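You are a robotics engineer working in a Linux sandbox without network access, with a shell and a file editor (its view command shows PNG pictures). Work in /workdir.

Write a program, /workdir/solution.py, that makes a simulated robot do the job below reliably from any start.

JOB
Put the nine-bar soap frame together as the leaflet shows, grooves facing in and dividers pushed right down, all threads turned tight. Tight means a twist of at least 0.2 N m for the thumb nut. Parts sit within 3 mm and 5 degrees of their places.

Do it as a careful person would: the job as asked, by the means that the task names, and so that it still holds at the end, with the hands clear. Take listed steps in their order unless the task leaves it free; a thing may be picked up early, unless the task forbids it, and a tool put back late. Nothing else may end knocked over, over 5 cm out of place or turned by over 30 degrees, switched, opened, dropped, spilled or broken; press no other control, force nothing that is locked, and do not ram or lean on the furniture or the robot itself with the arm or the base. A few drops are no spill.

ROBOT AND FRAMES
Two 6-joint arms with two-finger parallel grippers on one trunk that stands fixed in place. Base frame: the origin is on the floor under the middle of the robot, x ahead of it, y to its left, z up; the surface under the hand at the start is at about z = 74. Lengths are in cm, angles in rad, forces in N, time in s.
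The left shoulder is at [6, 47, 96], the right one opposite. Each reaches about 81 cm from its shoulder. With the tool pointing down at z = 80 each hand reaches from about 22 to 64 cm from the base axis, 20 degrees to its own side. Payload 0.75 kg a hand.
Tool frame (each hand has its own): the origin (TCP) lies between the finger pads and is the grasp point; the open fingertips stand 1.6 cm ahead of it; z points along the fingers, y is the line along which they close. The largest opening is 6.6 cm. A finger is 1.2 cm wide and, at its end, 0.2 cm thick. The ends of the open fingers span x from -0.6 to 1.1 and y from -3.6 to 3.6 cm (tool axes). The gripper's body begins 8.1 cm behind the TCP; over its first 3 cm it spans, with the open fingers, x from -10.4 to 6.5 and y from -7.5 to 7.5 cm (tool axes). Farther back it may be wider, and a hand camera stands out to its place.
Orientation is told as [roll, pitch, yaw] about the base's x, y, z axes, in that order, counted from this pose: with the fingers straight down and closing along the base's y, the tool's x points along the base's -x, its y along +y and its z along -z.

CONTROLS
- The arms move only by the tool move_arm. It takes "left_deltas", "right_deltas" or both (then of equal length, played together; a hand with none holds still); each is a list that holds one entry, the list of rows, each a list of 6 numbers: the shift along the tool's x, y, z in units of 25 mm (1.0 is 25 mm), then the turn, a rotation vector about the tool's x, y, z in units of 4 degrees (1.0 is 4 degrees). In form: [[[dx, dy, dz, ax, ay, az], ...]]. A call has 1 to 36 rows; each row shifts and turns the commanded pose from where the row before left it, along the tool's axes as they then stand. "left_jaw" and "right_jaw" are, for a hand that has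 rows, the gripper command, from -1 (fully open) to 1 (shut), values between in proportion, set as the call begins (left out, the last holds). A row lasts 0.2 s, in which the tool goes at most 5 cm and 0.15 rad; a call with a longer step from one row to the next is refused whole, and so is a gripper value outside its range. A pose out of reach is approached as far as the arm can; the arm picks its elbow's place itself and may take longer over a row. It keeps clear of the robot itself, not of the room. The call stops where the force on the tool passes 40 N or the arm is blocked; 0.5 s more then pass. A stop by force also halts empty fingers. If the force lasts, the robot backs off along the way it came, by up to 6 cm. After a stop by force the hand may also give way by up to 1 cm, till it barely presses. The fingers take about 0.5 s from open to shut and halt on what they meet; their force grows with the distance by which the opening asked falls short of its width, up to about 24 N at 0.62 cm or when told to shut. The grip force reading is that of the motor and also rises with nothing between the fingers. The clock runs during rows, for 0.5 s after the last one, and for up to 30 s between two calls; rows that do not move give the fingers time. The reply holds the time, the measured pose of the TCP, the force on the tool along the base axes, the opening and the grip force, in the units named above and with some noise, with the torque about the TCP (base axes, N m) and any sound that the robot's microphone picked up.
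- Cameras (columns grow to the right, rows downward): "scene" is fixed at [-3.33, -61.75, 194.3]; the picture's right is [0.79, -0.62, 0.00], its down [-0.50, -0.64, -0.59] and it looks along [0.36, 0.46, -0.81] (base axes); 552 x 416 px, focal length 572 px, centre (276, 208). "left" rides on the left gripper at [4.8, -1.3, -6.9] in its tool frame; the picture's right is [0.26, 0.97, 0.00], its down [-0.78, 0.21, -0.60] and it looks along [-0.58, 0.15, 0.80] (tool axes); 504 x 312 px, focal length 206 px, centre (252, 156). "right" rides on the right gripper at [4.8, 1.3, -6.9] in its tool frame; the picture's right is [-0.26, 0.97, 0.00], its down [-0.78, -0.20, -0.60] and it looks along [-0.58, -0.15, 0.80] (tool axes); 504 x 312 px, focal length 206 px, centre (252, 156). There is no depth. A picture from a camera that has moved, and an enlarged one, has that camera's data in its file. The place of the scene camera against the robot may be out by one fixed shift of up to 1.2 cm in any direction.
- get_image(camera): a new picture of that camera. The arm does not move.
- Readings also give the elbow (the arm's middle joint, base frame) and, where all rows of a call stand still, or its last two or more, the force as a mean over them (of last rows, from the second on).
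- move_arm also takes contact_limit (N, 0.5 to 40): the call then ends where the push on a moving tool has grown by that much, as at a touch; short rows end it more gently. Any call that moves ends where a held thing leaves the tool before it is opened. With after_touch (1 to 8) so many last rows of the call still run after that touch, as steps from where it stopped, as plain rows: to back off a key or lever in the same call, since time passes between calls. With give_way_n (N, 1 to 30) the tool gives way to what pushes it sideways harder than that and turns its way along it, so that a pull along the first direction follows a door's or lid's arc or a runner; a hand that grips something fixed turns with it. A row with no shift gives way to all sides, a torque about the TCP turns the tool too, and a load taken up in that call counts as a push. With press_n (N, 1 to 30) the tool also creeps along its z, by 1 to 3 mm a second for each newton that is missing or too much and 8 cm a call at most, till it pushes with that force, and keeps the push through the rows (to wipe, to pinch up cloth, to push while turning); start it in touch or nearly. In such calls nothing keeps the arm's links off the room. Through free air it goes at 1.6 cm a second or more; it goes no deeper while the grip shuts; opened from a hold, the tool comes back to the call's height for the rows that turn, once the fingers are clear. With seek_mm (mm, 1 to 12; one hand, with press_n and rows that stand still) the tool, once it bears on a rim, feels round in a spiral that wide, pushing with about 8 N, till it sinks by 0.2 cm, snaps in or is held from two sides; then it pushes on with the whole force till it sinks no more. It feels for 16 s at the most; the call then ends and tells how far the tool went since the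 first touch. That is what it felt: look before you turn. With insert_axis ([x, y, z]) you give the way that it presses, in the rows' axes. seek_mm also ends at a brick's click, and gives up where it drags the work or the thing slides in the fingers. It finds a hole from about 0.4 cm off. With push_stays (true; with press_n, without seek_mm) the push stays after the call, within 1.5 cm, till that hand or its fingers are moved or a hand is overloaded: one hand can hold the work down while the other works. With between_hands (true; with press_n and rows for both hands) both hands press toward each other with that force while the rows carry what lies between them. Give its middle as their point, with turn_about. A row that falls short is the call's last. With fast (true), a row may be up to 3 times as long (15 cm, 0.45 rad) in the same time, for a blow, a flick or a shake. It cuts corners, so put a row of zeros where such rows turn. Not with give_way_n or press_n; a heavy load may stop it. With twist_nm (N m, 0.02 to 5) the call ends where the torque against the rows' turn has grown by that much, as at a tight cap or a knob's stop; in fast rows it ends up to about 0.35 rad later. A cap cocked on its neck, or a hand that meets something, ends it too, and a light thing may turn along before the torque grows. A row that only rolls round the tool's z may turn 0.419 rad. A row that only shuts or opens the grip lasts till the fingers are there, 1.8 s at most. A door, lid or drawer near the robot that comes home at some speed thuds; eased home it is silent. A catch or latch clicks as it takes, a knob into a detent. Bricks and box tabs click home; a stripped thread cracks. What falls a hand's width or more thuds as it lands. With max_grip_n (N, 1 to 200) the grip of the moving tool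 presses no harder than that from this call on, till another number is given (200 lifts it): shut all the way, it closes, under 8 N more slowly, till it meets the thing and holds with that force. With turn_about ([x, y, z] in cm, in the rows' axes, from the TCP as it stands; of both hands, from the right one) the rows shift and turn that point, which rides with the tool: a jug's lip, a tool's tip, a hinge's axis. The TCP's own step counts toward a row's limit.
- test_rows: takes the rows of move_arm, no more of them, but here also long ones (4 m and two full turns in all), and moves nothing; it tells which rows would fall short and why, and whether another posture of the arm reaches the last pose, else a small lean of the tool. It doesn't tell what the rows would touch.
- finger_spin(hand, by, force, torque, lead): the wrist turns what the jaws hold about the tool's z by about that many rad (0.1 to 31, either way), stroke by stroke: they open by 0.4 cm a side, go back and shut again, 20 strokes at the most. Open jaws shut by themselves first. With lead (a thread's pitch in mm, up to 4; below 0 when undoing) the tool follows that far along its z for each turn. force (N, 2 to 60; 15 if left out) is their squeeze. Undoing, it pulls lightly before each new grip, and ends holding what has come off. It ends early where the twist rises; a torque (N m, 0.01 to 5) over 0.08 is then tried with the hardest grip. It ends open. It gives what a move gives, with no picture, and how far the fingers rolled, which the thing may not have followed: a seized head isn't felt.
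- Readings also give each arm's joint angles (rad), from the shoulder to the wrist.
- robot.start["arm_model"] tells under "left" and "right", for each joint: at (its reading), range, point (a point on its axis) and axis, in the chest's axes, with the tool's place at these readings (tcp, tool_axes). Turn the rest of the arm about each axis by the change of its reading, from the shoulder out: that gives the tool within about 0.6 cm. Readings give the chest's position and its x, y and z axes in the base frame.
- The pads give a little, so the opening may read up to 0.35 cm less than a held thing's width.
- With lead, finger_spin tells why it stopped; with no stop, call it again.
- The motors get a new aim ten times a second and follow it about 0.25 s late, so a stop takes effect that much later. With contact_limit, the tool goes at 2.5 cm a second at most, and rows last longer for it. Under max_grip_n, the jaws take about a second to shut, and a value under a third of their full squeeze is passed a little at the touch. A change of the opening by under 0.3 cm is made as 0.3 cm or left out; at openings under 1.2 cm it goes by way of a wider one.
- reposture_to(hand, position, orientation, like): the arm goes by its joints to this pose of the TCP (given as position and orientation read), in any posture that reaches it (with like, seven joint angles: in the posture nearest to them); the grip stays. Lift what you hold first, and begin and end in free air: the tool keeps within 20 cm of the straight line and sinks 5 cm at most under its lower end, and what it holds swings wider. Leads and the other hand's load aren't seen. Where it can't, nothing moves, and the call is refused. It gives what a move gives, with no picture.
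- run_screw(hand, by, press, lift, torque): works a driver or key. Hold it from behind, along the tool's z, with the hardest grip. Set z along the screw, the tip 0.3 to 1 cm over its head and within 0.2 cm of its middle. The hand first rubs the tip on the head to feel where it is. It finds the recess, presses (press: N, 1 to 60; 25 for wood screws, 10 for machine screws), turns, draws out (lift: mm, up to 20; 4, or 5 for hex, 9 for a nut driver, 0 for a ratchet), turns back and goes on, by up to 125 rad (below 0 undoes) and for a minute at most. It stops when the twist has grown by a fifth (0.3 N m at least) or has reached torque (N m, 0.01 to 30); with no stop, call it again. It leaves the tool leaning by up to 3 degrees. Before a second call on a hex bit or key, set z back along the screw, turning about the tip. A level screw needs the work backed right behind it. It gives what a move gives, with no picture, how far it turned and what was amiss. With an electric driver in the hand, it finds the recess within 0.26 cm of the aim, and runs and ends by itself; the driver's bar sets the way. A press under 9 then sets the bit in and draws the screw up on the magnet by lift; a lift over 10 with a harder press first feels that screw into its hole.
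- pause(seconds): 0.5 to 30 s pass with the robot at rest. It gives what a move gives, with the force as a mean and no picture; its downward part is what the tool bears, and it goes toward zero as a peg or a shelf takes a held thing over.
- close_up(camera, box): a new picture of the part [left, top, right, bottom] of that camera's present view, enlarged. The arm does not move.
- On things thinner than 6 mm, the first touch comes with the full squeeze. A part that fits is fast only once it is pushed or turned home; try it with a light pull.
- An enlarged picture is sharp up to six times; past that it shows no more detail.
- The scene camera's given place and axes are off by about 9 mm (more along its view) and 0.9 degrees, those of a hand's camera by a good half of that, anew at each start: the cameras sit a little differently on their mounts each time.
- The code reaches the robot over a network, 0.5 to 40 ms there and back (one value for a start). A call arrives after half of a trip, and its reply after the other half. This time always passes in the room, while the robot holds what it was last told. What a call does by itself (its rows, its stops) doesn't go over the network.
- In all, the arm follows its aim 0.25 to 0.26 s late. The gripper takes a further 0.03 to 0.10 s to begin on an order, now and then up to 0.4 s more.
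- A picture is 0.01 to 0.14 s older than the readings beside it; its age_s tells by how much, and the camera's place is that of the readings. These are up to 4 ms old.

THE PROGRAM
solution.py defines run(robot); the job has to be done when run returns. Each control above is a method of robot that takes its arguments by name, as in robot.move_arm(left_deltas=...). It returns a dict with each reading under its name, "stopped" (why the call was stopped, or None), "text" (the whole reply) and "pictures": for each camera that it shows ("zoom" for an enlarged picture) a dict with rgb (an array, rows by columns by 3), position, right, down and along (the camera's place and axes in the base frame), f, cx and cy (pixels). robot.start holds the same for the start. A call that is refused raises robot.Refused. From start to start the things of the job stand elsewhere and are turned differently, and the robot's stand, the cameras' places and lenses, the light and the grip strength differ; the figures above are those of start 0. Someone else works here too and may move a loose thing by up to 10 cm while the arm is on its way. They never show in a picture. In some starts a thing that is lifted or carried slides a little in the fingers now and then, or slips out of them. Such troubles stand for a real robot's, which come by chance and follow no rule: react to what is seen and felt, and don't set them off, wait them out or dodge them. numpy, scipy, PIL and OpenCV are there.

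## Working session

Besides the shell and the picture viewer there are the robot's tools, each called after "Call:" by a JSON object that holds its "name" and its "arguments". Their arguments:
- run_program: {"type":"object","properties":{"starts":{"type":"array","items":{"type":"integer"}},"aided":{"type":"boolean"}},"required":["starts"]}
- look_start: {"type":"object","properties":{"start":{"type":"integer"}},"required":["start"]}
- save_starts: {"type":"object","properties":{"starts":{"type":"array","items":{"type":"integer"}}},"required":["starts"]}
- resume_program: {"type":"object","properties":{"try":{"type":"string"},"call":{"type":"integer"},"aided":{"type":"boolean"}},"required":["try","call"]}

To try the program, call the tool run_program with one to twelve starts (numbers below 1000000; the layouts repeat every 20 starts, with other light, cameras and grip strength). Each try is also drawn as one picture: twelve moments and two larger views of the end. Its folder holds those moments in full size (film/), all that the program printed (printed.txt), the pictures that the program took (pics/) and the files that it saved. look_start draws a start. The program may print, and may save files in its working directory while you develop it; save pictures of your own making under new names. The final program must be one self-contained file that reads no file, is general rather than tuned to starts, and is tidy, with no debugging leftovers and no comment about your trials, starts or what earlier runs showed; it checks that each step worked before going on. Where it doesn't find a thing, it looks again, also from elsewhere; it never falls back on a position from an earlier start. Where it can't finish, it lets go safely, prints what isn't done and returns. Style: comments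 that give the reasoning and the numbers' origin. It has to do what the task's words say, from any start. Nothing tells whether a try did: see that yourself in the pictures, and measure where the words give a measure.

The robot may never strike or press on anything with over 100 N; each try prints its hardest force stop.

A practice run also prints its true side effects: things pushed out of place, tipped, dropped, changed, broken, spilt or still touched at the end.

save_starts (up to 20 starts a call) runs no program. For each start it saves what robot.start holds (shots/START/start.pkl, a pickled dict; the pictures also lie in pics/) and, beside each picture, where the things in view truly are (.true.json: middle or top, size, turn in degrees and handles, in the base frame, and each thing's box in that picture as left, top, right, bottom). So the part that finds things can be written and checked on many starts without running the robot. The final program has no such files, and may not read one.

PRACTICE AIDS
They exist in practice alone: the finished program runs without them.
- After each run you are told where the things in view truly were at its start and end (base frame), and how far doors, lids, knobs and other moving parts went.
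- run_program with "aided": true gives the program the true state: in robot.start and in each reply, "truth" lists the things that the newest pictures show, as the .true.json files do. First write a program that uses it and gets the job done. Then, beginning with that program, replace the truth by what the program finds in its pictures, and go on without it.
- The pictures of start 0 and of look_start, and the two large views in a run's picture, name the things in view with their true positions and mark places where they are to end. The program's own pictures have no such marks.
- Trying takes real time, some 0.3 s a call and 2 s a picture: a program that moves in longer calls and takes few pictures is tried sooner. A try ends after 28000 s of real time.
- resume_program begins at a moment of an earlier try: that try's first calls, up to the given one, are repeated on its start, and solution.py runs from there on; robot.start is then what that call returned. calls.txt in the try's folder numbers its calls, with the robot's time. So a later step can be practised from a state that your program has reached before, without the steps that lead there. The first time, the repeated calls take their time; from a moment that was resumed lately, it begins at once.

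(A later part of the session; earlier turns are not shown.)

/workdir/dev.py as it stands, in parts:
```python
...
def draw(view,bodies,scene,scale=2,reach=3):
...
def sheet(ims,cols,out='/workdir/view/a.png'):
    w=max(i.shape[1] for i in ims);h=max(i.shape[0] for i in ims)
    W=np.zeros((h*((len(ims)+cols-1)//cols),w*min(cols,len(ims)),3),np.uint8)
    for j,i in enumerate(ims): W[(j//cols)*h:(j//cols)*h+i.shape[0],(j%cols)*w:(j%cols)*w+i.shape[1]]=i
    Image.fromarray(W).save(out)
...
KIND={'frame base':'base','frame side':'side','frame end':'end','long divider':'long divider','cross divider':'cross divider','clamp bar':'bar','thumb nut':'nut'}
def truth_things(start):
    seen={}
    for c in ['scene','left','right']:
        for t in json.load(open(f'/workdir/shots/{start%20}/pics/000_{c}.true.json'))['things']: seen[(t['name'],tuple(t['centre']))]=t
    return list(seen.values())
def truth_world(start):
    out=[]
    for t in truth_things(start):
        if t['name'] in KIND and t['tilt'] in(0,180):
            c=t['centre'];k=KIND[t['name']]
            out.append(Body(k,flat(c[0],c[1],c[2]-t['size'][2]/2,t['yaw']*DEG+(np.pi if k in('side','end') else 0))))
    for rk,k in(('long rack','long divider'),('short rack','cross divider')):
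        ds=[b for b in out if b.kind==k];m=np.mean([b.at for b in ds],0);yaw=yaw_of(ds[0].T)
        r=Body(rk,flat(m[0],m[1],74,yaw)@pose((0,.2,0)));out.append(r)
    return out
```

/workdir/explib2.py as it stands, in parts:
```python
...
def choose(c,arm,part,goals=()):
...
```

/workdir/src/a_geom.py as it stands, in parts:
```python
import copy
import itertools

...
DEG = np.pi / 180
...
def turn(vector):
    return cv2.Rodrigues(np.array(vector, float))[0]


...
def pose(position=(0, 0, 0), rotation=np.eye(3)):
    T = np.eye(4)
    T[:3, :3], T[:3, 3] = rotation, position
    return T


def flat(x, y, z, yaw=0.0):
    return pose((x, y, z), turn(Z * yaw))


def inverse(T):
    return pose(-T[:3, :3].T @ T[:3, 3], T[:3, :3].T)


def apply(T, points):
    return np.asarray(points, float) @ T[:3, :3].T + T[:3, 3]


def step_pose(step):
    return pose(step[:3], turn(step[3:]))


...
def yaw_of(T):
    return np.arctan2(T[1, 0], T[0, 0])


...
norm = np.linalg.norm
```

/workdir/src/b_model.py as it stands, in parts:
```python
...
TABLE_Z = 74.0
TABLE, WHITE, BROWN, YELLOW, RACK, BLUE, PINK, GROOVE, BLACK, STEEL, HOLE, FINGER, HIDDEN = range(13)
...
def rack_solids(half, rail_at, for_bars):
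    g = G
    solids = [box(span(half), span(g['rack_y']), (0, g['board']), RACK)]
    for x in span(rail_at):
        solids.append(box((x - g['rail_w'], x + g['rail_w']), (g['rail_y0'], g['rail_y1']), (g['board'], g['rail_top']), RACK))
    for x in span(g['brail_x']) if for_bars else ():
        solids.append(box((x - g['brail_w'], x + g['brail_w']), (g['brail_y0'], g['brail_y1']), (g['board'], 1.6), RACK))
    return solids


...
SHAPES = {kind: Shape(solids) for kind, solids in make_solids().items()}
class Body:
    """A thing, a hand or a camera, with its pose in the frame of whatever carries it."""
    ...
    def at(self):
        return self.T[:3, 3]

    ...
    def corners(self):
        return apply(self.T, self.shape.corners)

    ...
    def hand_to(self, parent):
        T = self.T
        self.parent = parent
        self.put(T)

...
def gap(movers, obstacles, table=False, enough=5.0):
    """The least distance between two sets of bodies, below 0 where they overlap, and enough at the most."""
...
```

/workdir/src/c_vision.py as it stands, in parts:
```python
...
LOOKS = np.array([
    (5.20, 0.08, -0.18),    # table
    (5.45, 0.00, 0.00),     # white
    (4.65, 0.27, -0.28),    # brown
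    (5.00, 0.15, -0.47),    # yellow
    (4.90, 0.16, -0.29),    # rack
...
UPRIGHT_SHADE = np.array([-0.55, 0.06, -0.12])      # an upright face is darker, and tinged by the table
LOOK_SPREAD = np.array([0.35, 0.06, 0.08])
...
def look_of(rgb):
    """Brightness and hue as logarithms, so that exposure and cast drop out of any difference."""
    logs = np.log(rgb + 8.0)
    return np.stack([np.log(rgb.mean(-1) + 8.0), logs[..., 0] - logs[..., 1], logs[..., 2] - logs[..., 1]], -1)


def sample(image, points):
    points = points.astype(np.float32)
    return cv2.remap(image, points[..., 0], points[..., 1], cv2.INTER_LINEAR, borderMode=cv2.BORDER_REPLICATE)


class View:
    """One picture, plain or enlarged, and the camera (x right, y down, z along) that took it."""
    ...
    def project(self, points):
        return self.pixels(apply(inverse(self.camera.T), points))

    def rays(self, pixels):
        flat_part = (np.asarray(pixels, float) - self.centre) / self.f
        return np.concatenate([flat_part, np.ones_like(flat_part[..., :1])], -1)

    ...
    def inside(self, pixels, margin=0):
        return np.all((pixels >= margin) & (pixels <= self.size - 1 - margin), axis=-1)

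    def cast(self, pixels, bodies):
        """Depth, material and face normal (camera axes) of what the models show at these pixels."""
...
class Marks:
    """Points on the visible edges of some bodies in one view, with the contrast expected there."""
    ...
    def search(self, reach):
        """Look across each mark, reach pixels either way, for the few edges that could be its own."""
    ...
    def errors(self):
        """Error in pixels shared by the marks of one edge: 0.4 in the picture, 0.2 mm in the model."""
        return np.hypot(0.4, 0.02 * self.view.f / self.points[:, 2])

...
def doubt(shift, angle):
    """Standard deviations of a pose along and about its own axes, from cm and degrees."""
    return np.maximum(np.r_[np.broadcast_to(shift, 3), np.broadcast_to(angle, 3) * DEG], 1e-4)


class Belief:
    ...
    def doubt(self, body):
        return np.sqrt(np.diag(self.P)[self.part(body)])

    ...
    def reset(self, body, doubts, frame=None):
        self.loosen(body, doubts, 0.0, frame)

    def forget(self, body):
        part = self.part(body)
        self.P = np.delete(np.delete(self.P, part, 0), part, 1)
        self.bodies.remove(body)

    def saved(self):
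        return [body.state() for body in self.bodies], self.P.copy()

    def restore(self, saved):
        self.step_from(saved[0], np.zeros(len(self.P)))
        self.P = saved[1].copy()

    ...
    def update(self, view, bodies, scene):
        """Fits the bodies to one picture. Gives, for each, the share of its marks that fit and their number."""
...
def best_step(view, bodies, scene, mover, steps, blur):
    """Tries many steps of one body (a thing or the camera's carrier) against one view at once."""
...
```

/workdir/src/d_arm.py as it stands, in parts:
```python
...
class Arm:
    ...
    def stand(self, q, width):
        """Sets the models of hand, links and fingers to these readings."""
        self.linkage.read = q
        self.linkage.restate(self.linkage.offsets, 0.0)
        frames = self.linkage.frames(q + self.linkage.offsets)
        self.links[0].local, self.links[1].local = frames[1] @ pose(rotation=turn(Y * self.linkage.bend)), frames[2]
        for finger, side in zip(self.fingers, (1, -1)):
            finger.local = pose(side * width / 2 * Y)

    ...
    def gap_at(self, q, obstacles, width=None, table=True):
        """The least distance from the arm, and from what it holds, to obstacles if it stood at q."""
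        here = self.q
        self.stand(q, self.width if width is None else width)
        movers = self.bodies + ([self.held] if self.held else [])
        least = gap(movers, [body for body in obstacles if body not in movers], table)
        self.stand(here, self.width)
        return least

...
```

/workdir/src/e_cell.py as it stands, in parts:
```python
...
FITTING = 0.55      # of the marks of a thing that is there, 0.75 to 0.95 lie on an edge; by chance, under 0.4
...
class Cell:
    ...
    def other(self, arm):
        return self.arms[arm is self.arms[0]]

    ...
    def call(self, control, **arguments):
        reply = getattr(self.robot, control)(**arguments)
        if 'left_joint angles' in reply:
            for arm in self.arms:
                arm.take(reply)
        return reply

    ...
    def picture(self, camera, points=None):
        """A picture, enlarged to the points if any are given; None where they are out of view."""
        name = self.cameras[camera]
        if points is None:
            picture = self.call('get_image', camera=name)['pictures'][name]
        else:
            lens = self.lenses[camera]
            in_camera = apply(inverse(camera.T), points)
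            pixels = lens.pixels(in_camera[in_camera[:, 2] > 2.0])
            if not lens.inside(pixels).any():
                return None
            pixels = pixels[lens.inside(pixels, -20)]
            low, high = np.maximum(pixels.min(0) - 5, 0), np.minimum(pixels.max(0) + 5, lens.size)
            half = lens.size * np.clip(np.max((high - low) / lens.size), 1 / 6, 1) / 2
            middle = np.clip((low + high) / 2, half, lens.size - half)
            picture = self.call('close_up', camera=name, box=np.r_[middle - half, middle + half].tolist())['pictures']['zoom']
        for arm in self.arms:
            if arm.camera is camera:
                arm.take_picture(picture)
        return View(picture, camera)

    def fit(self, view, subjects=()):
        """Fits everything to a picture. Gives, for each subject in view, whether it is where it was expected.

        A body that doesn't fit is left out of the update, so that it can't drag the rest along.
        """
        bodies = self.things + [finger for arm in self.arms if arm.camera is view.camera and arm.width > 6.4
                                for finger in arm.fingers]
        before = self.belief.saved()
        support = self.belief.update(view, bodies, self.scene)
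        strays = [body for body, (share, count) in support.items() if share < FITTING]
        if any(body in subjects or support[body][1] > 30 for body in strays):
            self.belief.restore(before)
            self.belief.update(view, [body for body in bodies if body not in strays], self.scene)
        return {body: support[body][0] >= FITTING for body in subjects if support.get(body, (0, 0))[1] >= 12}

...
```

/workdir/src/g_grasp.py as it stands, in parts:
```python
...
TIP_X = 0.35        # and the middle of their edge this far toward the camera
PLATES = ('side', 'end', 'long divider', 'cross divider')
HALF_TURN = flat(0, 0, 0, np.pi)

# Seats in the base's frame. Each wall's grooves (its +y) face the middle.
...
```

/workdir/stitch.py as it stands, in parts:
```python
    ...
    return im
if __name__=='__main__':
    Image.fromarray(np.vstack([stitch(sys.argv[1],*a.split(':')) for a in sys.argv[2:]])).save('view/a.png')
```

```bash
cd /workdir
python3 - <<'EOF'
import re
p='src/e_cell.py';s=open(p).read()
s=s.replace('''        return View(picture, camera)

    def fit(''','''        view = View(picture, camera)
        view.stance = self.stance()
        return view

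    def stance(self):
        return [(arm, arm.q, arm.width) for arm in self.arms]

    @contextlib.contextmanager
    def posed(self, stance):
        """For a while, the arms' models stand as they did for an earlier picture, or as they are planned to."""
        now = self.stance()
        for arm, q, width in stance:
            arm.stand(q, width)
        try:
            yield
        finally:
            for arm, q, width in now:
                arm.stand(q, width)

    def fit(''')
s=s.replace("if arm.camera is view.camera and arm.width > 6.4","if arm.camera is view.camera and arm.width > 6.4")
open(p,'w').write(s)
p='src/a_geom.py';s=open(p).read()
s=s.replace("import copy\n","import contextlib\nimport copy\n");open(p,'w').write(s)
p='src/d_arm.py';s=open(p).read()
s=s.replace('''        self.linkage.read = q
''','''        self.linkage.read, self.width = q, width
''')
s=s.replace('''        here = self.q
        self.stand(q, self.width if width is None else width)
''','''        here = self.q, self.width
        self.stand(q, self.width if width is None else width)
''').replace("        self.stand(here, self.width)\n","        self.stand(*here)\n")
open(p,'w').write(s)
EOF
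cat > src/f_find.py <<'EOF'


# ---------------------------------------------------------------------------------------------
# Finding things: their colour tells where to try, their edges decide
# ---------------------------------------------------------------------------------------------

STOCK = {'base': 1, 'long rack': 1, 'short rack': 1, 'side': 2, 'end': 2, 'long divider': 2, 'cross divider': 2,
         'bar': 2, 'nut': 4}
PLATES = ('side', 'end', 'long divider', 'cross divider')
# The racks' slots, across the rack, with what they are made for.
SLOTS = {'long rack': (('long divider', -2.0), ('long divider', 1.6), ('side', 5.6), ('side', 10.0)),
         'short rack': (('cross divider', -2.0), ('cross divider', 1.6), ('end', 5.6), ('end', 10.0))}
RACK_BOARD = 0.8
HALF_TURN = flat(0, 0, 0, np.pi)
ARMS_REACH = np.array([(15.0, -75.0), (80.0, 75.0)])    # the part of the table worth searching


def rolled(kind, roll):
    """The pose of a thing that is rolled about its length and has its middle at the origin."""
    return pose(rotation=turn(X * roll)) @ pose(-SHAPES[kind].middle)


def middle_height(kind, roll):
    return -apply(rolled(kind, roll), SHAPES[kind].points)[:, 2].min()


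class Finder(Cell):
    def __init__(self, robot):
        super().__init__(robot)
        self.front = None

    def all_of(self, *kinds):
        return [body for body in self.things if body.kind in kinds]

    def add(self, body, doubts, frame=None):
        self.things.append(body)
        self.belief.reset(body, doubts, frame)

    def drop(self, body):
        for thing in self.things:
            if thing.parent is body:
                thing.hand_to(body.parent)
        self.things.remove(body)
        self.belief.forget(body)

    def chart(self, view):
        """For every second pixel: where it meets the known scene, what that is, and its look against the table's."""
        pixels = np.stack(np.meshgrid(*(np.arange(4.0, n - 4, 2) for n in view.size)), -1)
        depth, tint, _ = view.cast(pixels.reshape(-1, 2), self.scene)
        points = apply(view.camera.T, view.rays(pixels) * depth.reshape(*pixels.shape[:2], 1))
        tint = tint.reshape(pixels.shape[:2])
        looks = look_of(sample(cv2.GaussianBlur(view.rgb, (0, 0), 0.8), pixels))
        searched = np.all((points[..., :2] > ARMS_REACH[0]) & (points[..., :2] < ARMS_REACH[1]), axis=-1) & (tint < FINGER)
        woody = searched & (norm((looks - LOOKS[TABLE]) / LOOK_SPREAD, axis=-1) < 2.2)
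        if woody.sum() > 200:
            looks += LOOKS[TABLE] - np.median(looks[woody], axis=0)
        return points, np.where(searched, tint, HIDDEN), looks

    def spots(self, view, kind, height):
        """Where the middle of a thing could be, going by pixels of its colour that nothing known explains."""
        points, tint, looks = self.chart(view)
        own = SHAPES[kind].solids[0].tint
        misfit = [np.min([norm((looks - LOOKS[t] - shade * UPRIGHT_SHADE) / LOOK_SPREAD, axis=-1)
                          for shade in (0, 0.5, 1)], axis=0) for t in range(BLACK + 1)]
        mask = (misfit[own] < 3.0) & (misfit[own] < np.minimum(misfit[TABLE], misfit[RACK]))
        if own == BLACK:
            mask = looks[..., 0] < LOOKS[BLACK, 0] + 0.25
        # A patch much broader than the thing is something else, such as the floor.
        eye = view.camera.at
        broad = 0.5 * view.f * norm(SHAPES[kind].size[1:]) / norm(points - eye, axis=-1)
        inward = cv2.distanceTransform(mask.astype(np.uint8), cv2.DIST_L2, 3)
        apart = cv2.distanceTransform((inward < broad).astype(np.uint8), cv2.DIST_L2, 3)
        mask &= (apart > 1.5 * broad) & (tint != HIDDEN) & (misfit[own] < np.choose(np.minimum(tint, BLACK), misfit))
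        if kind == 'base':
            mask &= inward > 0.05 * broad
        points = points[mask]
        return points + (eye - points) * height / (eye[2] - points[:, 2:])

    def guesses(self, view, spots, members, period, count):
        """The best few (score, pose) of a group of things, tried at each spot in every direction."""
        carrier = Body('carrier')
        bodies = [Body(kind, T, carrier) for kind, T in members]
        length = max(body.shape.size[0] for body in bodies)
        found = []
        cells = np.floor(spots / (12.0, 12.0, 1.5))
        for cell in np.unique(cells, axis=0):
            near = spots[(cells == cell).all(1)]
            middle = np.median(near, axis=0)
            pixel = norm(middle - view.camera.at) / view.f
            pitch = max(1.5 * pixel, length / 40)
            near = near[np.unique(np.round(near[:, :2] / pitch), axis=0, return_index=True)[1]]
            turns = np.arange(-15 * DEG, 15 * DEG, 2 * pitch / length)
            for yaw in np.arange(0, period - 0.01, 30 * DEG):
                carrier.local = flat(*middle, yaw)
                steps = np.zeros((len(near), len(turns), 6))
                steps[..., :3], steps[..., 5] = apply(inverse(carrier.T), near)[:, None], turns
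                step, score = best_step(view, bodies, self.scene + bodies, carrier, steps.reshape(-1, 6), pitch / pixel)
                found.append((score, carrier.local @ step_pose(step)))
        return distinct(found, count)

    def support(self, views, bodies, update):
        """Over several pictures, how many marks of each body fit and how many there are."""
        tally = np.zeros((len(views), len(bodies), 2))
        for row, view in zip(tally, views):
            with self.posed(view.stance):
                if update:
                    self.belief.update(view, bodies, self.scene)
                    continue
                marks = Marks(view, bodies, self.scene)
                if marks.count:
                    marks.search(3 * marks.errors() + 2)
                    row[:] = np.c_[np.bincount(marks.owner, marks.hits(), len(bodies)), np.bincount(marks.owner, None, len(bodies))]
        return tally

    def find_fixture(self, view, kind):
        """Looks for the base, or for a rack with the plates in it, in a picture whose camera may be degrees off."""
        slots = SLOTS.get(kind, ())
        members = [(kind, np.eye(4))] + [(plate, flat(0, y, RACK_BOARD) @ HALF_TURN) for plate, y in slots]
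        key, T = members[bool(slots)]
        centre = apply(T, SHAPES[key].middle if slots else SHAPES[key].solids[1].corners.mean(0))
        spots = self.spots(view, key, centre[2] - (RACK_BOARD if slots else 0) * 0)
        spots = spots[np.abs(spots[:, 2] - TABLE_Z - centre[2]) < 0.1]
        members = [(name, pose(-centre) @ T) for name, T in members]
        for score, T in self.guesses(view, spots, members, 2 * np.pi if slots else np.pi, 2):
            before = self.belief.saved()
            fixture = Body(kind, T @ members[0][1])
            group = [fixture] + [Body(name, inverse(members[0][1]) @ U, fixture) for name, U in members[1:]]
            for body in group:
                self.add(body, doubt((3.0, 3.0, 0.01), (0.02, 0.02, 6.0)) if body is fixture
                         else doubt((0.15, 0.05, 0.02), (1.0, 0.05, 0.3)))
            self.belief.update(view, group, self.scene)
            hits, count = self.support([view], group, False).sum((0, 1))
            if self.verbose: print('   ', kind, round(score, 2), hits, count, fixture.at, yaw_of(fixture.T) / DEG)
            if count > 60 and hits > 0.62 * count:
                return fixture
            for body in group[::-1]:
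                self.drop(body)
            self.belief.restore(before)
        return None

    def find_part(self, views, kind):
        """Looks for one more part, however it lies. It has to fit in two pictures or more."""
        rolls = np.array({'bar': (0, 30, 60, 90, 120, 150), 'nut': (0, 45, 90)}.get(kind, (0, 90, -90))) * DEG
        guesses = []
        for view, roll in itertools.product(views, rolls[:2 if kind in PLATES else 1]):
            with self.posed(view.stance):
                spots = self.spots(view, kind, middle_height(kind, roll))
                period = 30 * DEG if kind == 'nut' else np.pi
                guesses += [(score, T, view) for score, T in self.guesses(view, spots, [(kind, rolled(kind, roll))], period, 3)]
        best = 0.0, None, None
        before = self.belief.saved()
        for score, T, seen_in in distinct(guesses, 3):
            order = [seen_in] + [view for view in views if view is not seen_in]
            for roll in rolls:
                body = Body(kind, T @ rolled(kind, roll))
                self.add(body, doubt((0.7, 0.7, 0.7), (15, 15 if kind == 'nut' else 4, 3)), T)
                self.support(order, [body], True)
                hits, count = self.support(views, [body], False)[:, 0].T
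                share = hits.sum() / (count.sum() + 10)
                if self.verbose: print('   ', kind, round(score, 2), round(roll / DEG), hits, count, round(share, 2), body.middle, body.T[:3, 2])
                if np.sum((hits > FITTING * count) & (hits >= 6)) >= 2 and share > best[0]:
                    best = share, body, self.belief.saved()
                self.drop(body)
                self.belief.restore(before)
                if share > 0.8 or share < 0.2:
                    break
            if best[0] > 0.7:
                break
        share, body, state = best
        if share < 0.5:
            return None
        self.add(body, doubt(1, 1))
        self.belief.restore(state)
        return body


def distinct(guesses, count):
    """The best (score, pose, ...) entries, each at least 2 cm from the better ones."""
    kept = []
    for guess in sorted(guesses, key=lambda guess: -guess[0]):
        if guess[0] > 0.2 and all(norm(guess[1][:3, 3] - other[1][:3, 3]) > 2.0 for other in kept):
            kept.append(guess)
    return kept[:count]
EOF
python3 - <<'EOF'
p='/workdir/src/g_grasp.py';s=open(p).read()
s=s.replace("PLATES = ('side', 'end', 'long divider', 'cross divider')\nHALF_TURN = flat(0, 0, 0, np.pi)\n","");open(p,'w').write(s)
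EOF
cat > t5.py <<'EOF'
exec(open('dev.py').read())
class Fake:
    def __init__(s,start,log): s.start=start;s.log=log;s.i=0
    def __getattr__(s,n):
        def f(**k):
            s.i+=1;return s.log[s.i-1][2]
        return f
def replay(st,verbose=False):
    start,log=pickle.load(open(glob.glob(f'runs/01[78]_start{st}/survey.pkl')[0],'rb'))
    r=Fake(start,log);c=Finder(r);c.verbose=verbose;views=[];cams={v:k for k,v in c.cameras.items()}
    while r.i<len(log):
        n,k,rep=log[r.i]
        if n=='get_image': views.append(c.picture(cams[k['camera']]))
        else: c.call(n)
    return c,views
def report(st,c):
    ts=truth_things(st);out=[]
    for b in c.things:
        cand=[t for t in ts if KIND.get(t['name'])==b.kind]
        if not cand: continue
        t=min(cand,key=lambda t:norm(b.middle-t['centre']));e=norm(b.middle-t['centre'])
        tilt=np.arccos(abs(b.T[2,2]))/DEG;tt=min(t['tilt'],180-t['tilt'])
        if e>0.6 or abs(tilt-tt)>5: out.append(f'{b.kind} err {e:.1f} tilt {tilt:.0f}/{tt}')
    print(st,'missing',{k:n-len(c.all_of(k)) for k,n in STOCK.items() if n!=len(c.all_of(k))},out,flush=True)
if __name__=='__main__':
  for st in map(int,sys.argv[2:]):
    c,views=replay(st,sys.argv[1]=='v');t0=time.time()
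    order=[views[4]]+views[:4]+views[5:]
    for v in order:
        with c.posed(v.stance):
            if c.things: c.fit(v)
            for k in('base','long rack','short rack'):
                if not c.all_of(k): c.find_fixture(v,k)
    t1=time.time()
    use=views[2:4]+views[5:]
    for k in('bar','bar','nut','nut','nut','nut'): c.find_part(use,k)
    print('time',round(t1-t0),round(time.time()-t1));report(st,c)
  ims=[]
  for v in views:
    with c.posed(v.stance): ims.append(draw(v,c.things,c.scene,1))
  sheet(ims,4)
EOF
timeout 550 python3 t5.py v 20
```

```text
    base 0.83 151.0 177.0 [52.42  -1.327 74.   ] -9.572720797966333
    long rack 0.23 19.0 197.0 [74.983 -2.574 74.   ] 98.72749655325778
    long rack 0.22 19.0 156.0 [75.804  7.387 74.   ] 79.49669895574668
    short rack 0.86 161.0 175.0 [ 49.504 -27.244  74.   ] -89.1005879826608
    long rack 0.46 103.0 188.0 [47.942 31.224 73.998] -89.4316362813213
    long rack 0.38 14.0 155.0 [51.682 28.516 74.   ] -14.88177570844933
    long rack 0.43 9.0 52.0 [51.603 21.321 74.   ] -88.25579987443054
    long rack 0.33 4.0 29.0 [49.758 24.761 74.   ] -46.168290898476904
    long rack 0.56 177.0 282.0 [47.243 31.022 74.001] -87.59642791701005
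    bar 0.96 0 [ 85.   0. 117.  49.  59.   0.  46.   0.  29.] [ 87.   0. 120.  56.  69.   0.  54.   0.  36.] 0.89 [41.583 30.849 76.162] [0.072 0.006 0.997]
    bar 0.82 0 [45.  0. 25.  0. 32.  0. 39.  1. 15.] [60.  0. 38.  0. 56.  0. 50.  4. 15.] 0.67 [30.801 29.193 74.101] [ 0.067 -0.053  0.996]
    bar 0.82 30 [40.  0. 19.  0. 33.  0. 35.  1. 18.] [84.  0. 52.  0. 75.  0. 49.  2. 23.] 0.49 [30.973 31.032 74.517] [ 0.716 -0.066  0.695]
    bar 0.82 60 [43.  0. 26.  0. 38.  0. 35.  2. 17.] [85.  0. 55.  0. 77.  0. 47.  3. 19.] 0.54 [30.886 30.582 74.504] [ 0.755 -0.05   0.654]
    bar 0.82 90 [19.  0. 11.  0. 15.  0. 15.  2.  4.] [84.  0. 53.  0. 47.  0. 41.  5. 22.] 0.25 [30.6   30.936 75.173] [ 0.896 -0.053 -0.441]
    bar 0.82 120 [43.  0. 36.  0.  7.  0. 31.  2. 19.] [65.  0. 43.  0. 22.  0. 37.  6. 20.] 0.68 [30.804 29.226 74.811] [ 0.912 -0.04  -0.409]
    bar 0.82 150 [48.  0. 21.  0. 23.  0. 17.  1. 11.] [86.  0. 35.  0. 85.  0. 33.  5. 15.] 0.45 [30.993 31.116 74.41 ] [ 0.095  0.014 -0.995]
    bar 0.79 0 [15.  0. 29. 25. 55.  0. 17.  0.  3.] [15.  0. 41. 29. 69.  0. 18.  0.  3.] 0.78 [41.693 30.803 76.067] [-0.113  0.006  0.994]
    bar 0.79 30 [10.  0. 17. 12. 23.  0. 13.  0.  8.] [23.  0. 43. 34. 47.  0. 19.  0. 15.] 0.43 [41.759 30.377 76.068] [0.43  0.051 0.901]
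    bar 0.79 60 [ 1.  0.  6.  1. 10.  0.  7.  0.  2.] [ 1.  0. 10. 20. 41.  0. 11.  0.  2.] 0.28 [43.021 30.696 75.383] [0.911 0.154 0.383]
    bar 0.79 90 [ 1.  0.  7. 14. 44.  0. 16.  0.  1.] [ 1.  0. 10. 20. 55.  0. 20.  0.  2.] 0.7 [42.02  30.794 75.815] [0.999 0.04  0.023]
    bar 0.79 120 [ 4.  0. 10.  0.  6.  0.  4.  0.  3.] [ 4.  0. 17.  3. 24.  0.  5.  0.  6.] 0.39 [42.151 30.231 75.045] [ 0.909  0.096 -0.406]
    bar 0.79 150 [ 6.  0.  4.  2. 11.  0.  4.  0.  3.] [21.  0. 43. 29. 51.  0. 10.  0. 12.] 0.17 [42.73  30.636 75.309] [ 0.454  0.114 -0.884]
    nut 0.99 0 [ 0. 31.  0.  5.  0. 29.  0. 30. 12.] [ 0. 31.  0. 14.  0. 31.  0. 31. 15.] 0.81 [ 39.247 -30.487  75.657] [ 0.002 -0.016  1.   ]
    nut 0.99 0 [ 0. 24.  0.  9.  0. 30.  0. 24.  9.] [ 0. 25.  0. 15.  0. 30.  0. 26. 16.] 0.79 [ 40.41  -24.96   75.585] [ 0.008 -0.007  1.   ]
    nut 0.99 45 [ 0. 18.  0.  8.  0. 20.  0. 25.  9.] [ 0. 21.  0. 15.  0. 21.  0. 29. 17.] 0.71 [ 40.565 -24.744  75.572] [-0.119 -0.267  0.956]
    nut 0.99 90 [0. 9. 0. 7. 0. 8. 0. 6. 9.] [ 0. 24.  0. 11.  0. 15.  0. 19. 12.] 0.43 [ 40.493 -24.89   75.564] [-0.098 -0.985  0.142]
    nut 0.98 0 [ 0. 10.  9.  9.  0.  0.  0.  0.  9.] [ 0. 18.  9. 12.  0.  0.  0.  0. 17.] 0.56 [ 70.31  -37.105  75.028] [ 0.086 -0.193  0.977]
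    nut 0.98 45 [ 0. 12.  5.  6.  0.  0.  0.  0.  9.] [ 0. 13.  6.  7.  0.  0.  0.  0. 10.] 0.7 [ 70.61  -37.221  74.798] [ 0.171 -0.65   0.741]
    nut 0.98 90 [0. 8. 6. 6. 0. 0. 0. 0. 6.] [ 0. 13.  7. 12.  0.  0.  0.  0. 12.] 0.48 [ 70.199 -37.101  75.161] [ 0.004 -0.997  0.082]
    nut 0.94 0 [ 0.  5.  0.  7.  8. 20. 28. 11. 14.] [ 0.  6.  0. 11. 18. 27. 29. 17. 18.] 0.68 [32.466 -6.15  75.197] [ 0.01  -0.143  0.99 ]
    nut 0.94 45 [ 0.  5.  0. 10. 14. 18. 15.  6. 14.] [ 0.  5.  0. 10. 14. 24. 21. 13. 15.] 0.73 [32.487 -6.007 75.127] [-0.033 -0.38   0.924]
    nut 0.94 90 [0. 4. 0. 4. 9. 8. 9. 7. 6.] [ 0.  5.  0.  8. 13. 23. 24. 10. 11.] 0.45 [32.496 -5.959 74.806] [-0.273 -0.934  0.231]
    nut 0.98 0 [ 0. 10.  9.  9.  0.  0.  0.  0.  9.] [ 0. 18.  9. 12.  0.  0.  0.  0. 17.] 0.56 [ 70.31  -37.137  75.029] [ 0.085 -0.196  0.977]
    nut 0.98 45 [ 0. 12.  5.  6.  0.  0.  0.  0.  9.] [ 0. 13.  6.  7.  0.  0.  0.  0. 10.] 0.7 [ 70.611 -37.249  74.797] [ 0.17  -0.651  0.74 ]
    nut 0.98 90 [0. 8. 6. 6. 0. 0. 0. 0. 6.] [ 0. 12.  7. 12.  0.  0.  0.  0. 12.] 0.49 [ 70.2   -37.129  75.161] [ 0.004 -0.997  0.081]
    nut 0.84 0 [0. 0. 1. 3. 2. 0. 5. 0. 0.] [0. 0. 4. 9. 9. 0. 8. 0. 0.] 0.28 [49.948 22.199 76.978] [-0.158  0.022  0.987]
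    nut 0.84 45 [0. 0. 3. 3. 1. 0. 2. 0. 0.] [0. 0. 6. 8. 5. 0. 7. 0. 0.] 0.25 [49.781 22.516 77.027] [ 0.091 -0.624  0.776]
    nut 0.84 90 [0. 0. 4. 1. 1. 0. 3. 0. 0.] [0. 0. 6. 4. 8. 0. 8. 0. 0.] 0.25 [49.784 22.334 77.142] [-0.014 -0.993 -0.118]
    nut 0.81 0 [ 0.  0.  1. 10.  0.  0.  5.  0.  0.] [ 0.  0. 23. 30. 24.  0. 12.  0.  0.] 0.16 [45.088 22.737 76.841] [-0.239 -0.049  0.97 ]
time 18 58
20 missing {} ['base err 0.6 tilt 0/0', 'cross divider err 0.8 tilt 0/0', 'cross divider err 0.8 tilt 0/0', 'end err 0.8 tilt 0/0', 'end err 0.8 tilt 0/0', 'bar err 0.4 tilt 6/0', 'nut err 0.8 tilt 1/0', 'nut err 0.7 tilt 1/0', 'nut err 0.6 tilt 22/0', 'nut err 0.9 tilt 42/0']
```

View /workdir/view/a.png

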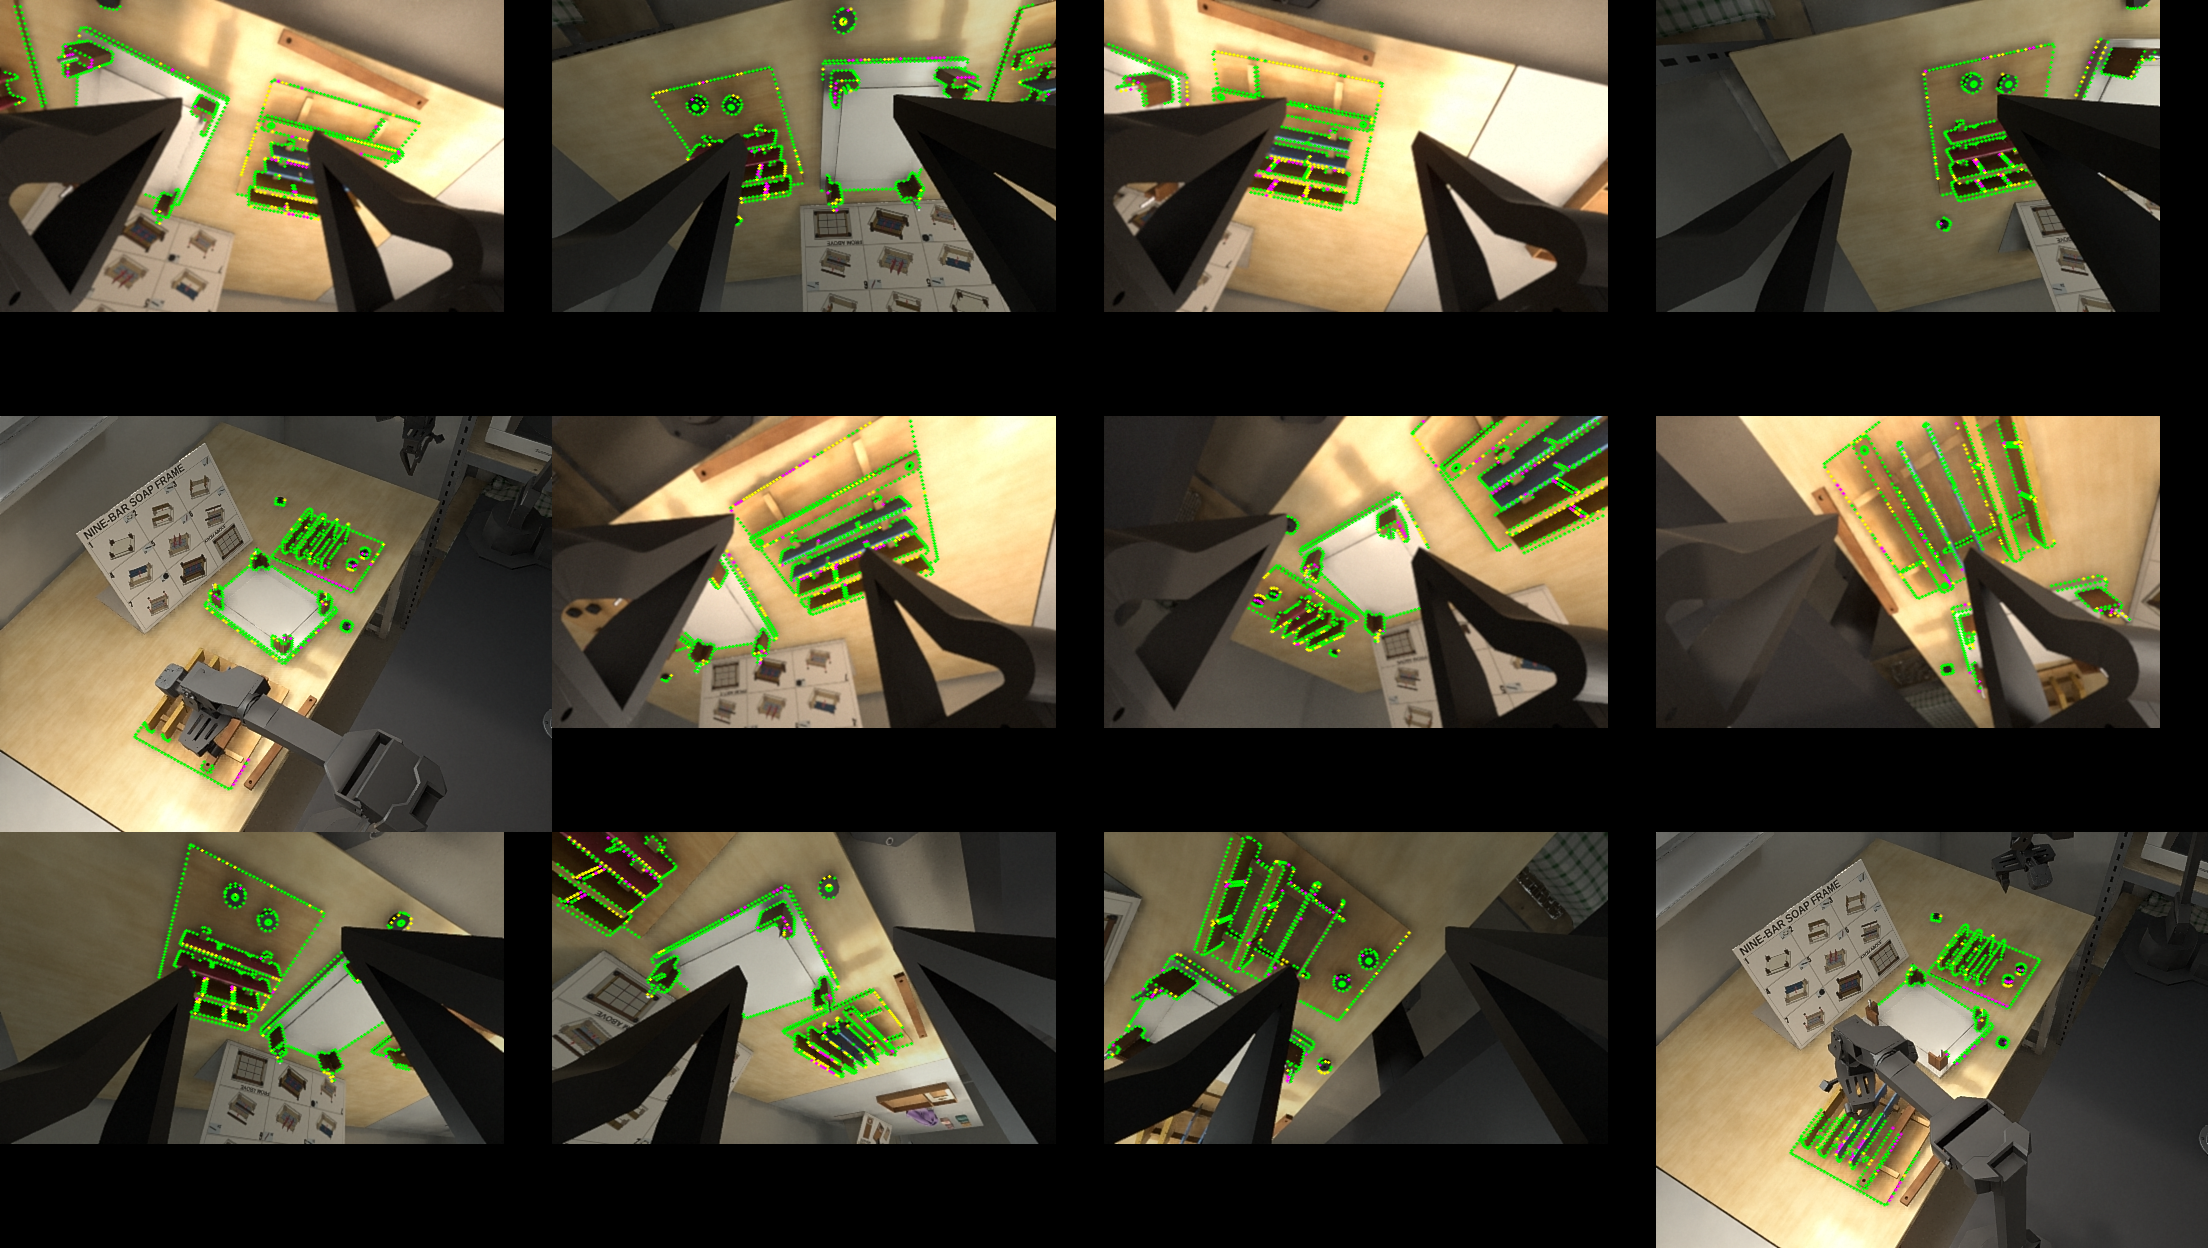

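```bash
cd /workdir && python3 - <<'EOF'
p='src/b_model.py';s=open(p).read()
s=s.replace("(g['board'], g['rail_top']), RACK))","(g['board'], g['rail_top']), HIDDEN))").replace("(g['board'], 1.6), RACK))","(g['board'], 1.6), HIDDEN))")
open(p,'w').write(s)
p='src/f_find.py';s=open(p).read()
a=s.index("    def support(self");b=s.index("def distinct(")
s=s[:a]+'''    def tally(self, views, bodies):
        """For each picture, how many marks of the bodies fit and how many there are."""
        rows = np.zeros((len(views), 2))
        for row, view in zip(rows, views):
            with self.posed(view.stance):
                marks = Marks(view, bodies, self.scene)
                if marks.count:
                    marks.search(3 * marks.errors() + 2)
                    row[:] = marks.hits().sum(), marks.count
        return rows.T

    def try_out(self, views, group, doubts, frame=None):
        """Fits new bodies to the pictures and takes them out again. Gives their share of fitting marks, and the state."""
        before = self.belief.saved()
        for body, own in zip(group, doubts):
            self.add(body, own, frame)
        for view in views:
            with self.posed(view.stance):
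                state = self.belief.saved()
                support = np.array(list(self.belief.update(view, group, self.scene).values()) or [(0, 1)])
                if np.average(support[:, 0], weights=support[:, 1]) < 0.4:
                    self.belief.restore(state)
        hits, count = self.tally(views, group)
        share = hits.sum() / (count.sum() + 10)
        others = [body for body in self.things if body not in group]
        if np.sum((hits > 0.5 * count) & (hits >= 6)) < min(len(views), 2) or gap(group, others, True, 0.0) < -0.45:
            share = 0.0
        if self.verbose: print('   ', group[0].kind, hits, count, round(share, 2), group[0].middle, group[0].T[:3, 2], yaw_of(group[0].T) / DEG)
        state = self.belief.saved()
        for body in group[::-1]:
            self.things.remove(body)
            self.belief.forget(body)
        self.belief.restore(before)
        return share, group, state

    def adopt(self, group, state):
        for body in group:
            self.add(body, doubt(1, 1))
        self.belief.restore(state)

    def find_fixture(self, views, kind):
        """Looks for the base, or for a rack with the plates in it; the cameras may still be degrees off."""
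        plates = [(plate, flat(0, y, RACK_BOARD) @ HALF_TURN) for plate, y in SLOTS.get(kind, ())]
        key, centre = (plates[0][0], apply(plates[0][1], SHAPES[plates[0][0]].middle)) if plates else (kind, 1.9 * Z)
        members = [(name, pose(-centre) @ T) for name, T in [(kind, np.eye(4))] + plates]
        doubts = [doubt((2.5, 2.5, 0.01), (0.02, 0.02, 5.0))] + [doubt((0.15, 0.05, 0.02), (1.0, 0.05, 0.3))] * len(plates)
        for view in views:
            with self.posed(view.stance):
                spots = self.spots(view, key, centre[2], TABLE_Z)
                guesses = self.guesses(view, spots, members, 2 * np.pi if plates else np.pi)
            for score, T in distinct(guesses, 0.35)[:2]:
                fixture = Body(kind, T @ members[0][1])
                group = [fixture] + [Body(name, U, fixture) for name, U in plates]
                share, group, state = self.try_out(self.best_views(views, fixture, view), group, doubts)
                if share > FITTING:
                    return self.adopt(group, state)

    def best_views(self, views, body, first=None):
        """The few pictures that show most of a body."""
        self.things.append(body)
        count = self.tally(views, [body])[1] + [1000 * (view is first) for view in views]
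        self.things.remove(body)
        return [views[k] for k in np.argsort(-count)[:4] if count[k] >= 6]

    def how_it_lies(self, views, kind, middle):
        """Tries the ways that a part can lie about a level frame at its middle; the plainest that fits well is taken."""
        if kind == 'nut':
            ways = [(yaw, roll) for roll, count in ((45, 4), (90, 2)) for yaw in np.arange(count) * 90]
        else:
            ways = [(0, roll) for roll in ((30, 150, 90, 60, 120) if kind == 'bar' else (90, -90, 45, -45, 180))]
        trials = []
        for yaw, roll in [(0, 0), (0, 0)] + ways:
            tilts = (12 if kind == 'bar' else 20, 20 if kind == 'nut' else 4) if trials else (1.0, 0.3)
            body = Body(kind, middle @ flat(0, 0, 0, yaw * DEG) @ rolled(kind, roll * DEG))
            share, *found = self.try_out(views, [body], [doubt(0.7, (*tilts, 3))], body.T @ pose(body.shape.middle, turn(-X * roll * DEG)))
            trials.append((share - 0.07 * bool(trials), *found))
            if share > 0.78:
                break
        return max(trials, key=lambda trial: trial[0])

    def find_parts(self, views, kind):
        """Looks for the missing parts of one kind, however they lie. Each has to fit in two pictures or more."""
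        guesses = []
        for view, roll in itertools.product(views, (0, 90 * DEG) if kind in PLATES else (0,)):
            with self.posed(view.stance):
                spots = self.spots(view, kind, middle_height(kind, roll))
                found = self.guesses(view, spots, [(kind, rolled(kind, roll))], 0.1 if kind == 'nut' else np.pi)
            guesses += [(score, T, view) for score, T in found]
        for score, T, view in distinct(guesses, 0.4)[:8]:
            body = Body(kind, T @ rolled(kind, 0))
            if self.verbose: print('  guess', kind, round(score, 2), T[:3, 3])
            if len(self.all_of(kind)) < STOCK[kind] and gap([body], self.all_of(kind), enough=0.0) > -0.3:
                share, *found = self.how_it_lies(self.best_views(views, body, view), kind, T)
                if share > 0.5:
                    self.adopt(*found)

    def find_front(self, views):
        """The x of the table's front edge before the base: the line with wood behind it and dark before it."""
        base, = self.all_of('base')
        xs, slants, ys = np.arange(12.0, base.at[0] - 8, 0.25), np.arange(-8, 9) * DEG, np.arange(-30.0, 31)
        x, slant, y = np.meshgrid(xs, slants, ys, indexing='ij')
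        line = np.stack([x + slant * y, y + base.at[1], TABLE_Z + 0 * x], -1).reshape(-1, len(ys), 3)
        votes = np.zeros(len(line))
        for view in views:
            with self.posed(view.stance):
                pixels = [view.project(line + X * side) for side in (0.6, -0.6)]
            behind, before = (look_of(sample(view.rgb, own)) for own in pixels)
            woody = norm(((behind - LOOKS[TABLE]) / LOOK_SPREAD), axis=-1) < 3
            votes += np.sum(np.clip(behind[..., 0] - before[..., 0], 0, 0.5) * woody * view.inside(pixels[0]) * view.inside(pixels[1]), axis=1)
        self.front = x.reshape(len(line), -1)[votes.argmax(), 0]
        if self.verbose: print('front', self.front, votes.max(), slant.reshape(len(line), -1)[votes.argmax(), 0] / DEG)

    def take_stock(self, views):
        """Finds what is missing in these pictures."""
        for kind in ('base', 'short rack', 'long rack'):
            if not self.all_of(kind):
                self.find_fixture(views, kind)
                for view in views if self.all_of(kind) else ():
                    with self.posed(view.stance):
                        self.fit(view)
        for kind in PLATES + ('bar', 'nut'):
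            if len(self.all_of(kind)) < STOCK[kind]:
                self.find_parts(views, kind)


def distinct(guesses, least):
    """The (score, pose, ...) entries over a score, best first, each at least 2 cm from the better ones."""
    kept = []
    for guess in sorted(guesses, key=lambda guess: -guess[0]):
        if guess[0] > least and all(norm(guess[1][:3, 3] - other[1][:3, 3]) > 2.0 for other in kept):
            kept.append(guess)
    return kept
'''
s=s.replace("def guesses(self, view, spots, members, period, count):","def guesses(self, view, spots, members, period):").replace("return distinct(found, count)","return found")
s=s.replace("def spots(self, view, kind, height):","def spots(self, view, kind, height, level=None):")
s=s.replace("        return points + (eye - points) * height / (eye[2] - points[:, 2:])","        rise = height + (0 if level is None else level - points[:, 2:])\n        return points + (eye - points) * rise / (eye[2] - points[:, 2:])")
s=s.replace("            near = spots[(cells == cell).all(1)]\n","            near = spots[(cells == cell).all(1)]\n            if len(near) < 4:\n                continue\n")
open(p,'w').write(s)
p='t5.py';s=open(p).read()
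a=s.index("    order=[views[4]]");b=s.index("  ims=[]")
s=s[:a]+'''    c.take_stock([views[4]]+views[:4]+views[5:]);c.find_front(views)
    rk=c.all_of('short rack')
    print('time',round(time.time()-t0),'front-rack',rk and round(c.front-rk[0].at[0],1),end=' ');report(st,c)
'''+s[b:]
s=s.replace("e>0.6 or","e>1.0 or")
open(p,'w').write(s)
EOF
export OPENBLAS_NUM_THREADS=1 OMP_NUM_THREADS=1
(timeout 550 python3 t5.py q 20 21 23 24 25 26 27 28 > o1.txt 2>&1 &  timeout 550 python3 t5.py q 29 30 31 32 34 35 37 38 > o2.txt 2>&1; wait); cat o1.txt o2.txt
```

```text
time 35 front-rack -20.4 20 missing {} ['bar err 0.7 tilt 6/0', 'nut err 1.1 tilt 22/0']
time 35 front-rack -19.5 21 missing {} ['long divider err 1.1 tilt 1/0', 'long divider err 1.1 tilt 1/0', 'side err 1.1 tilt 1/0', 'side err 1.2 tilt 1/0']
time 37 front-rack -19.9 23 missing {} []
time 28 front-rack -19.6 24 missing {} []
time 47 front-rack -20.1 25 missing {'nut': 1} []
time 32 front-rack -20.0 26 missing {} ['bar err 7.8 tilt 0/0']
time 29 front-rack -19.6 27 missing {} []
time 28 front-rack -20.1 28 missing {} []
time 37 front-rack -19.5 29 missing {} ['bar err 8.0 tilt 1/0', 'bar err 0.3 tilt 5/0']
time 32 front-rack -20.0 30 missing {'bar': 1} []
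time 31 front-rack -19.7 31 missing {} []
time 39 front-rack -20.2 32 missing {} []
time 32 front-rack -20.0 34 missing {'nut': 1} []
time 36 front-rack -20.0 35 missing {} []
time 32 front-rack -19.2 37 missing {} []
time 39 front-rack -19.7 38 missing {} ['bar err 4.5 tilt 0/0']
```

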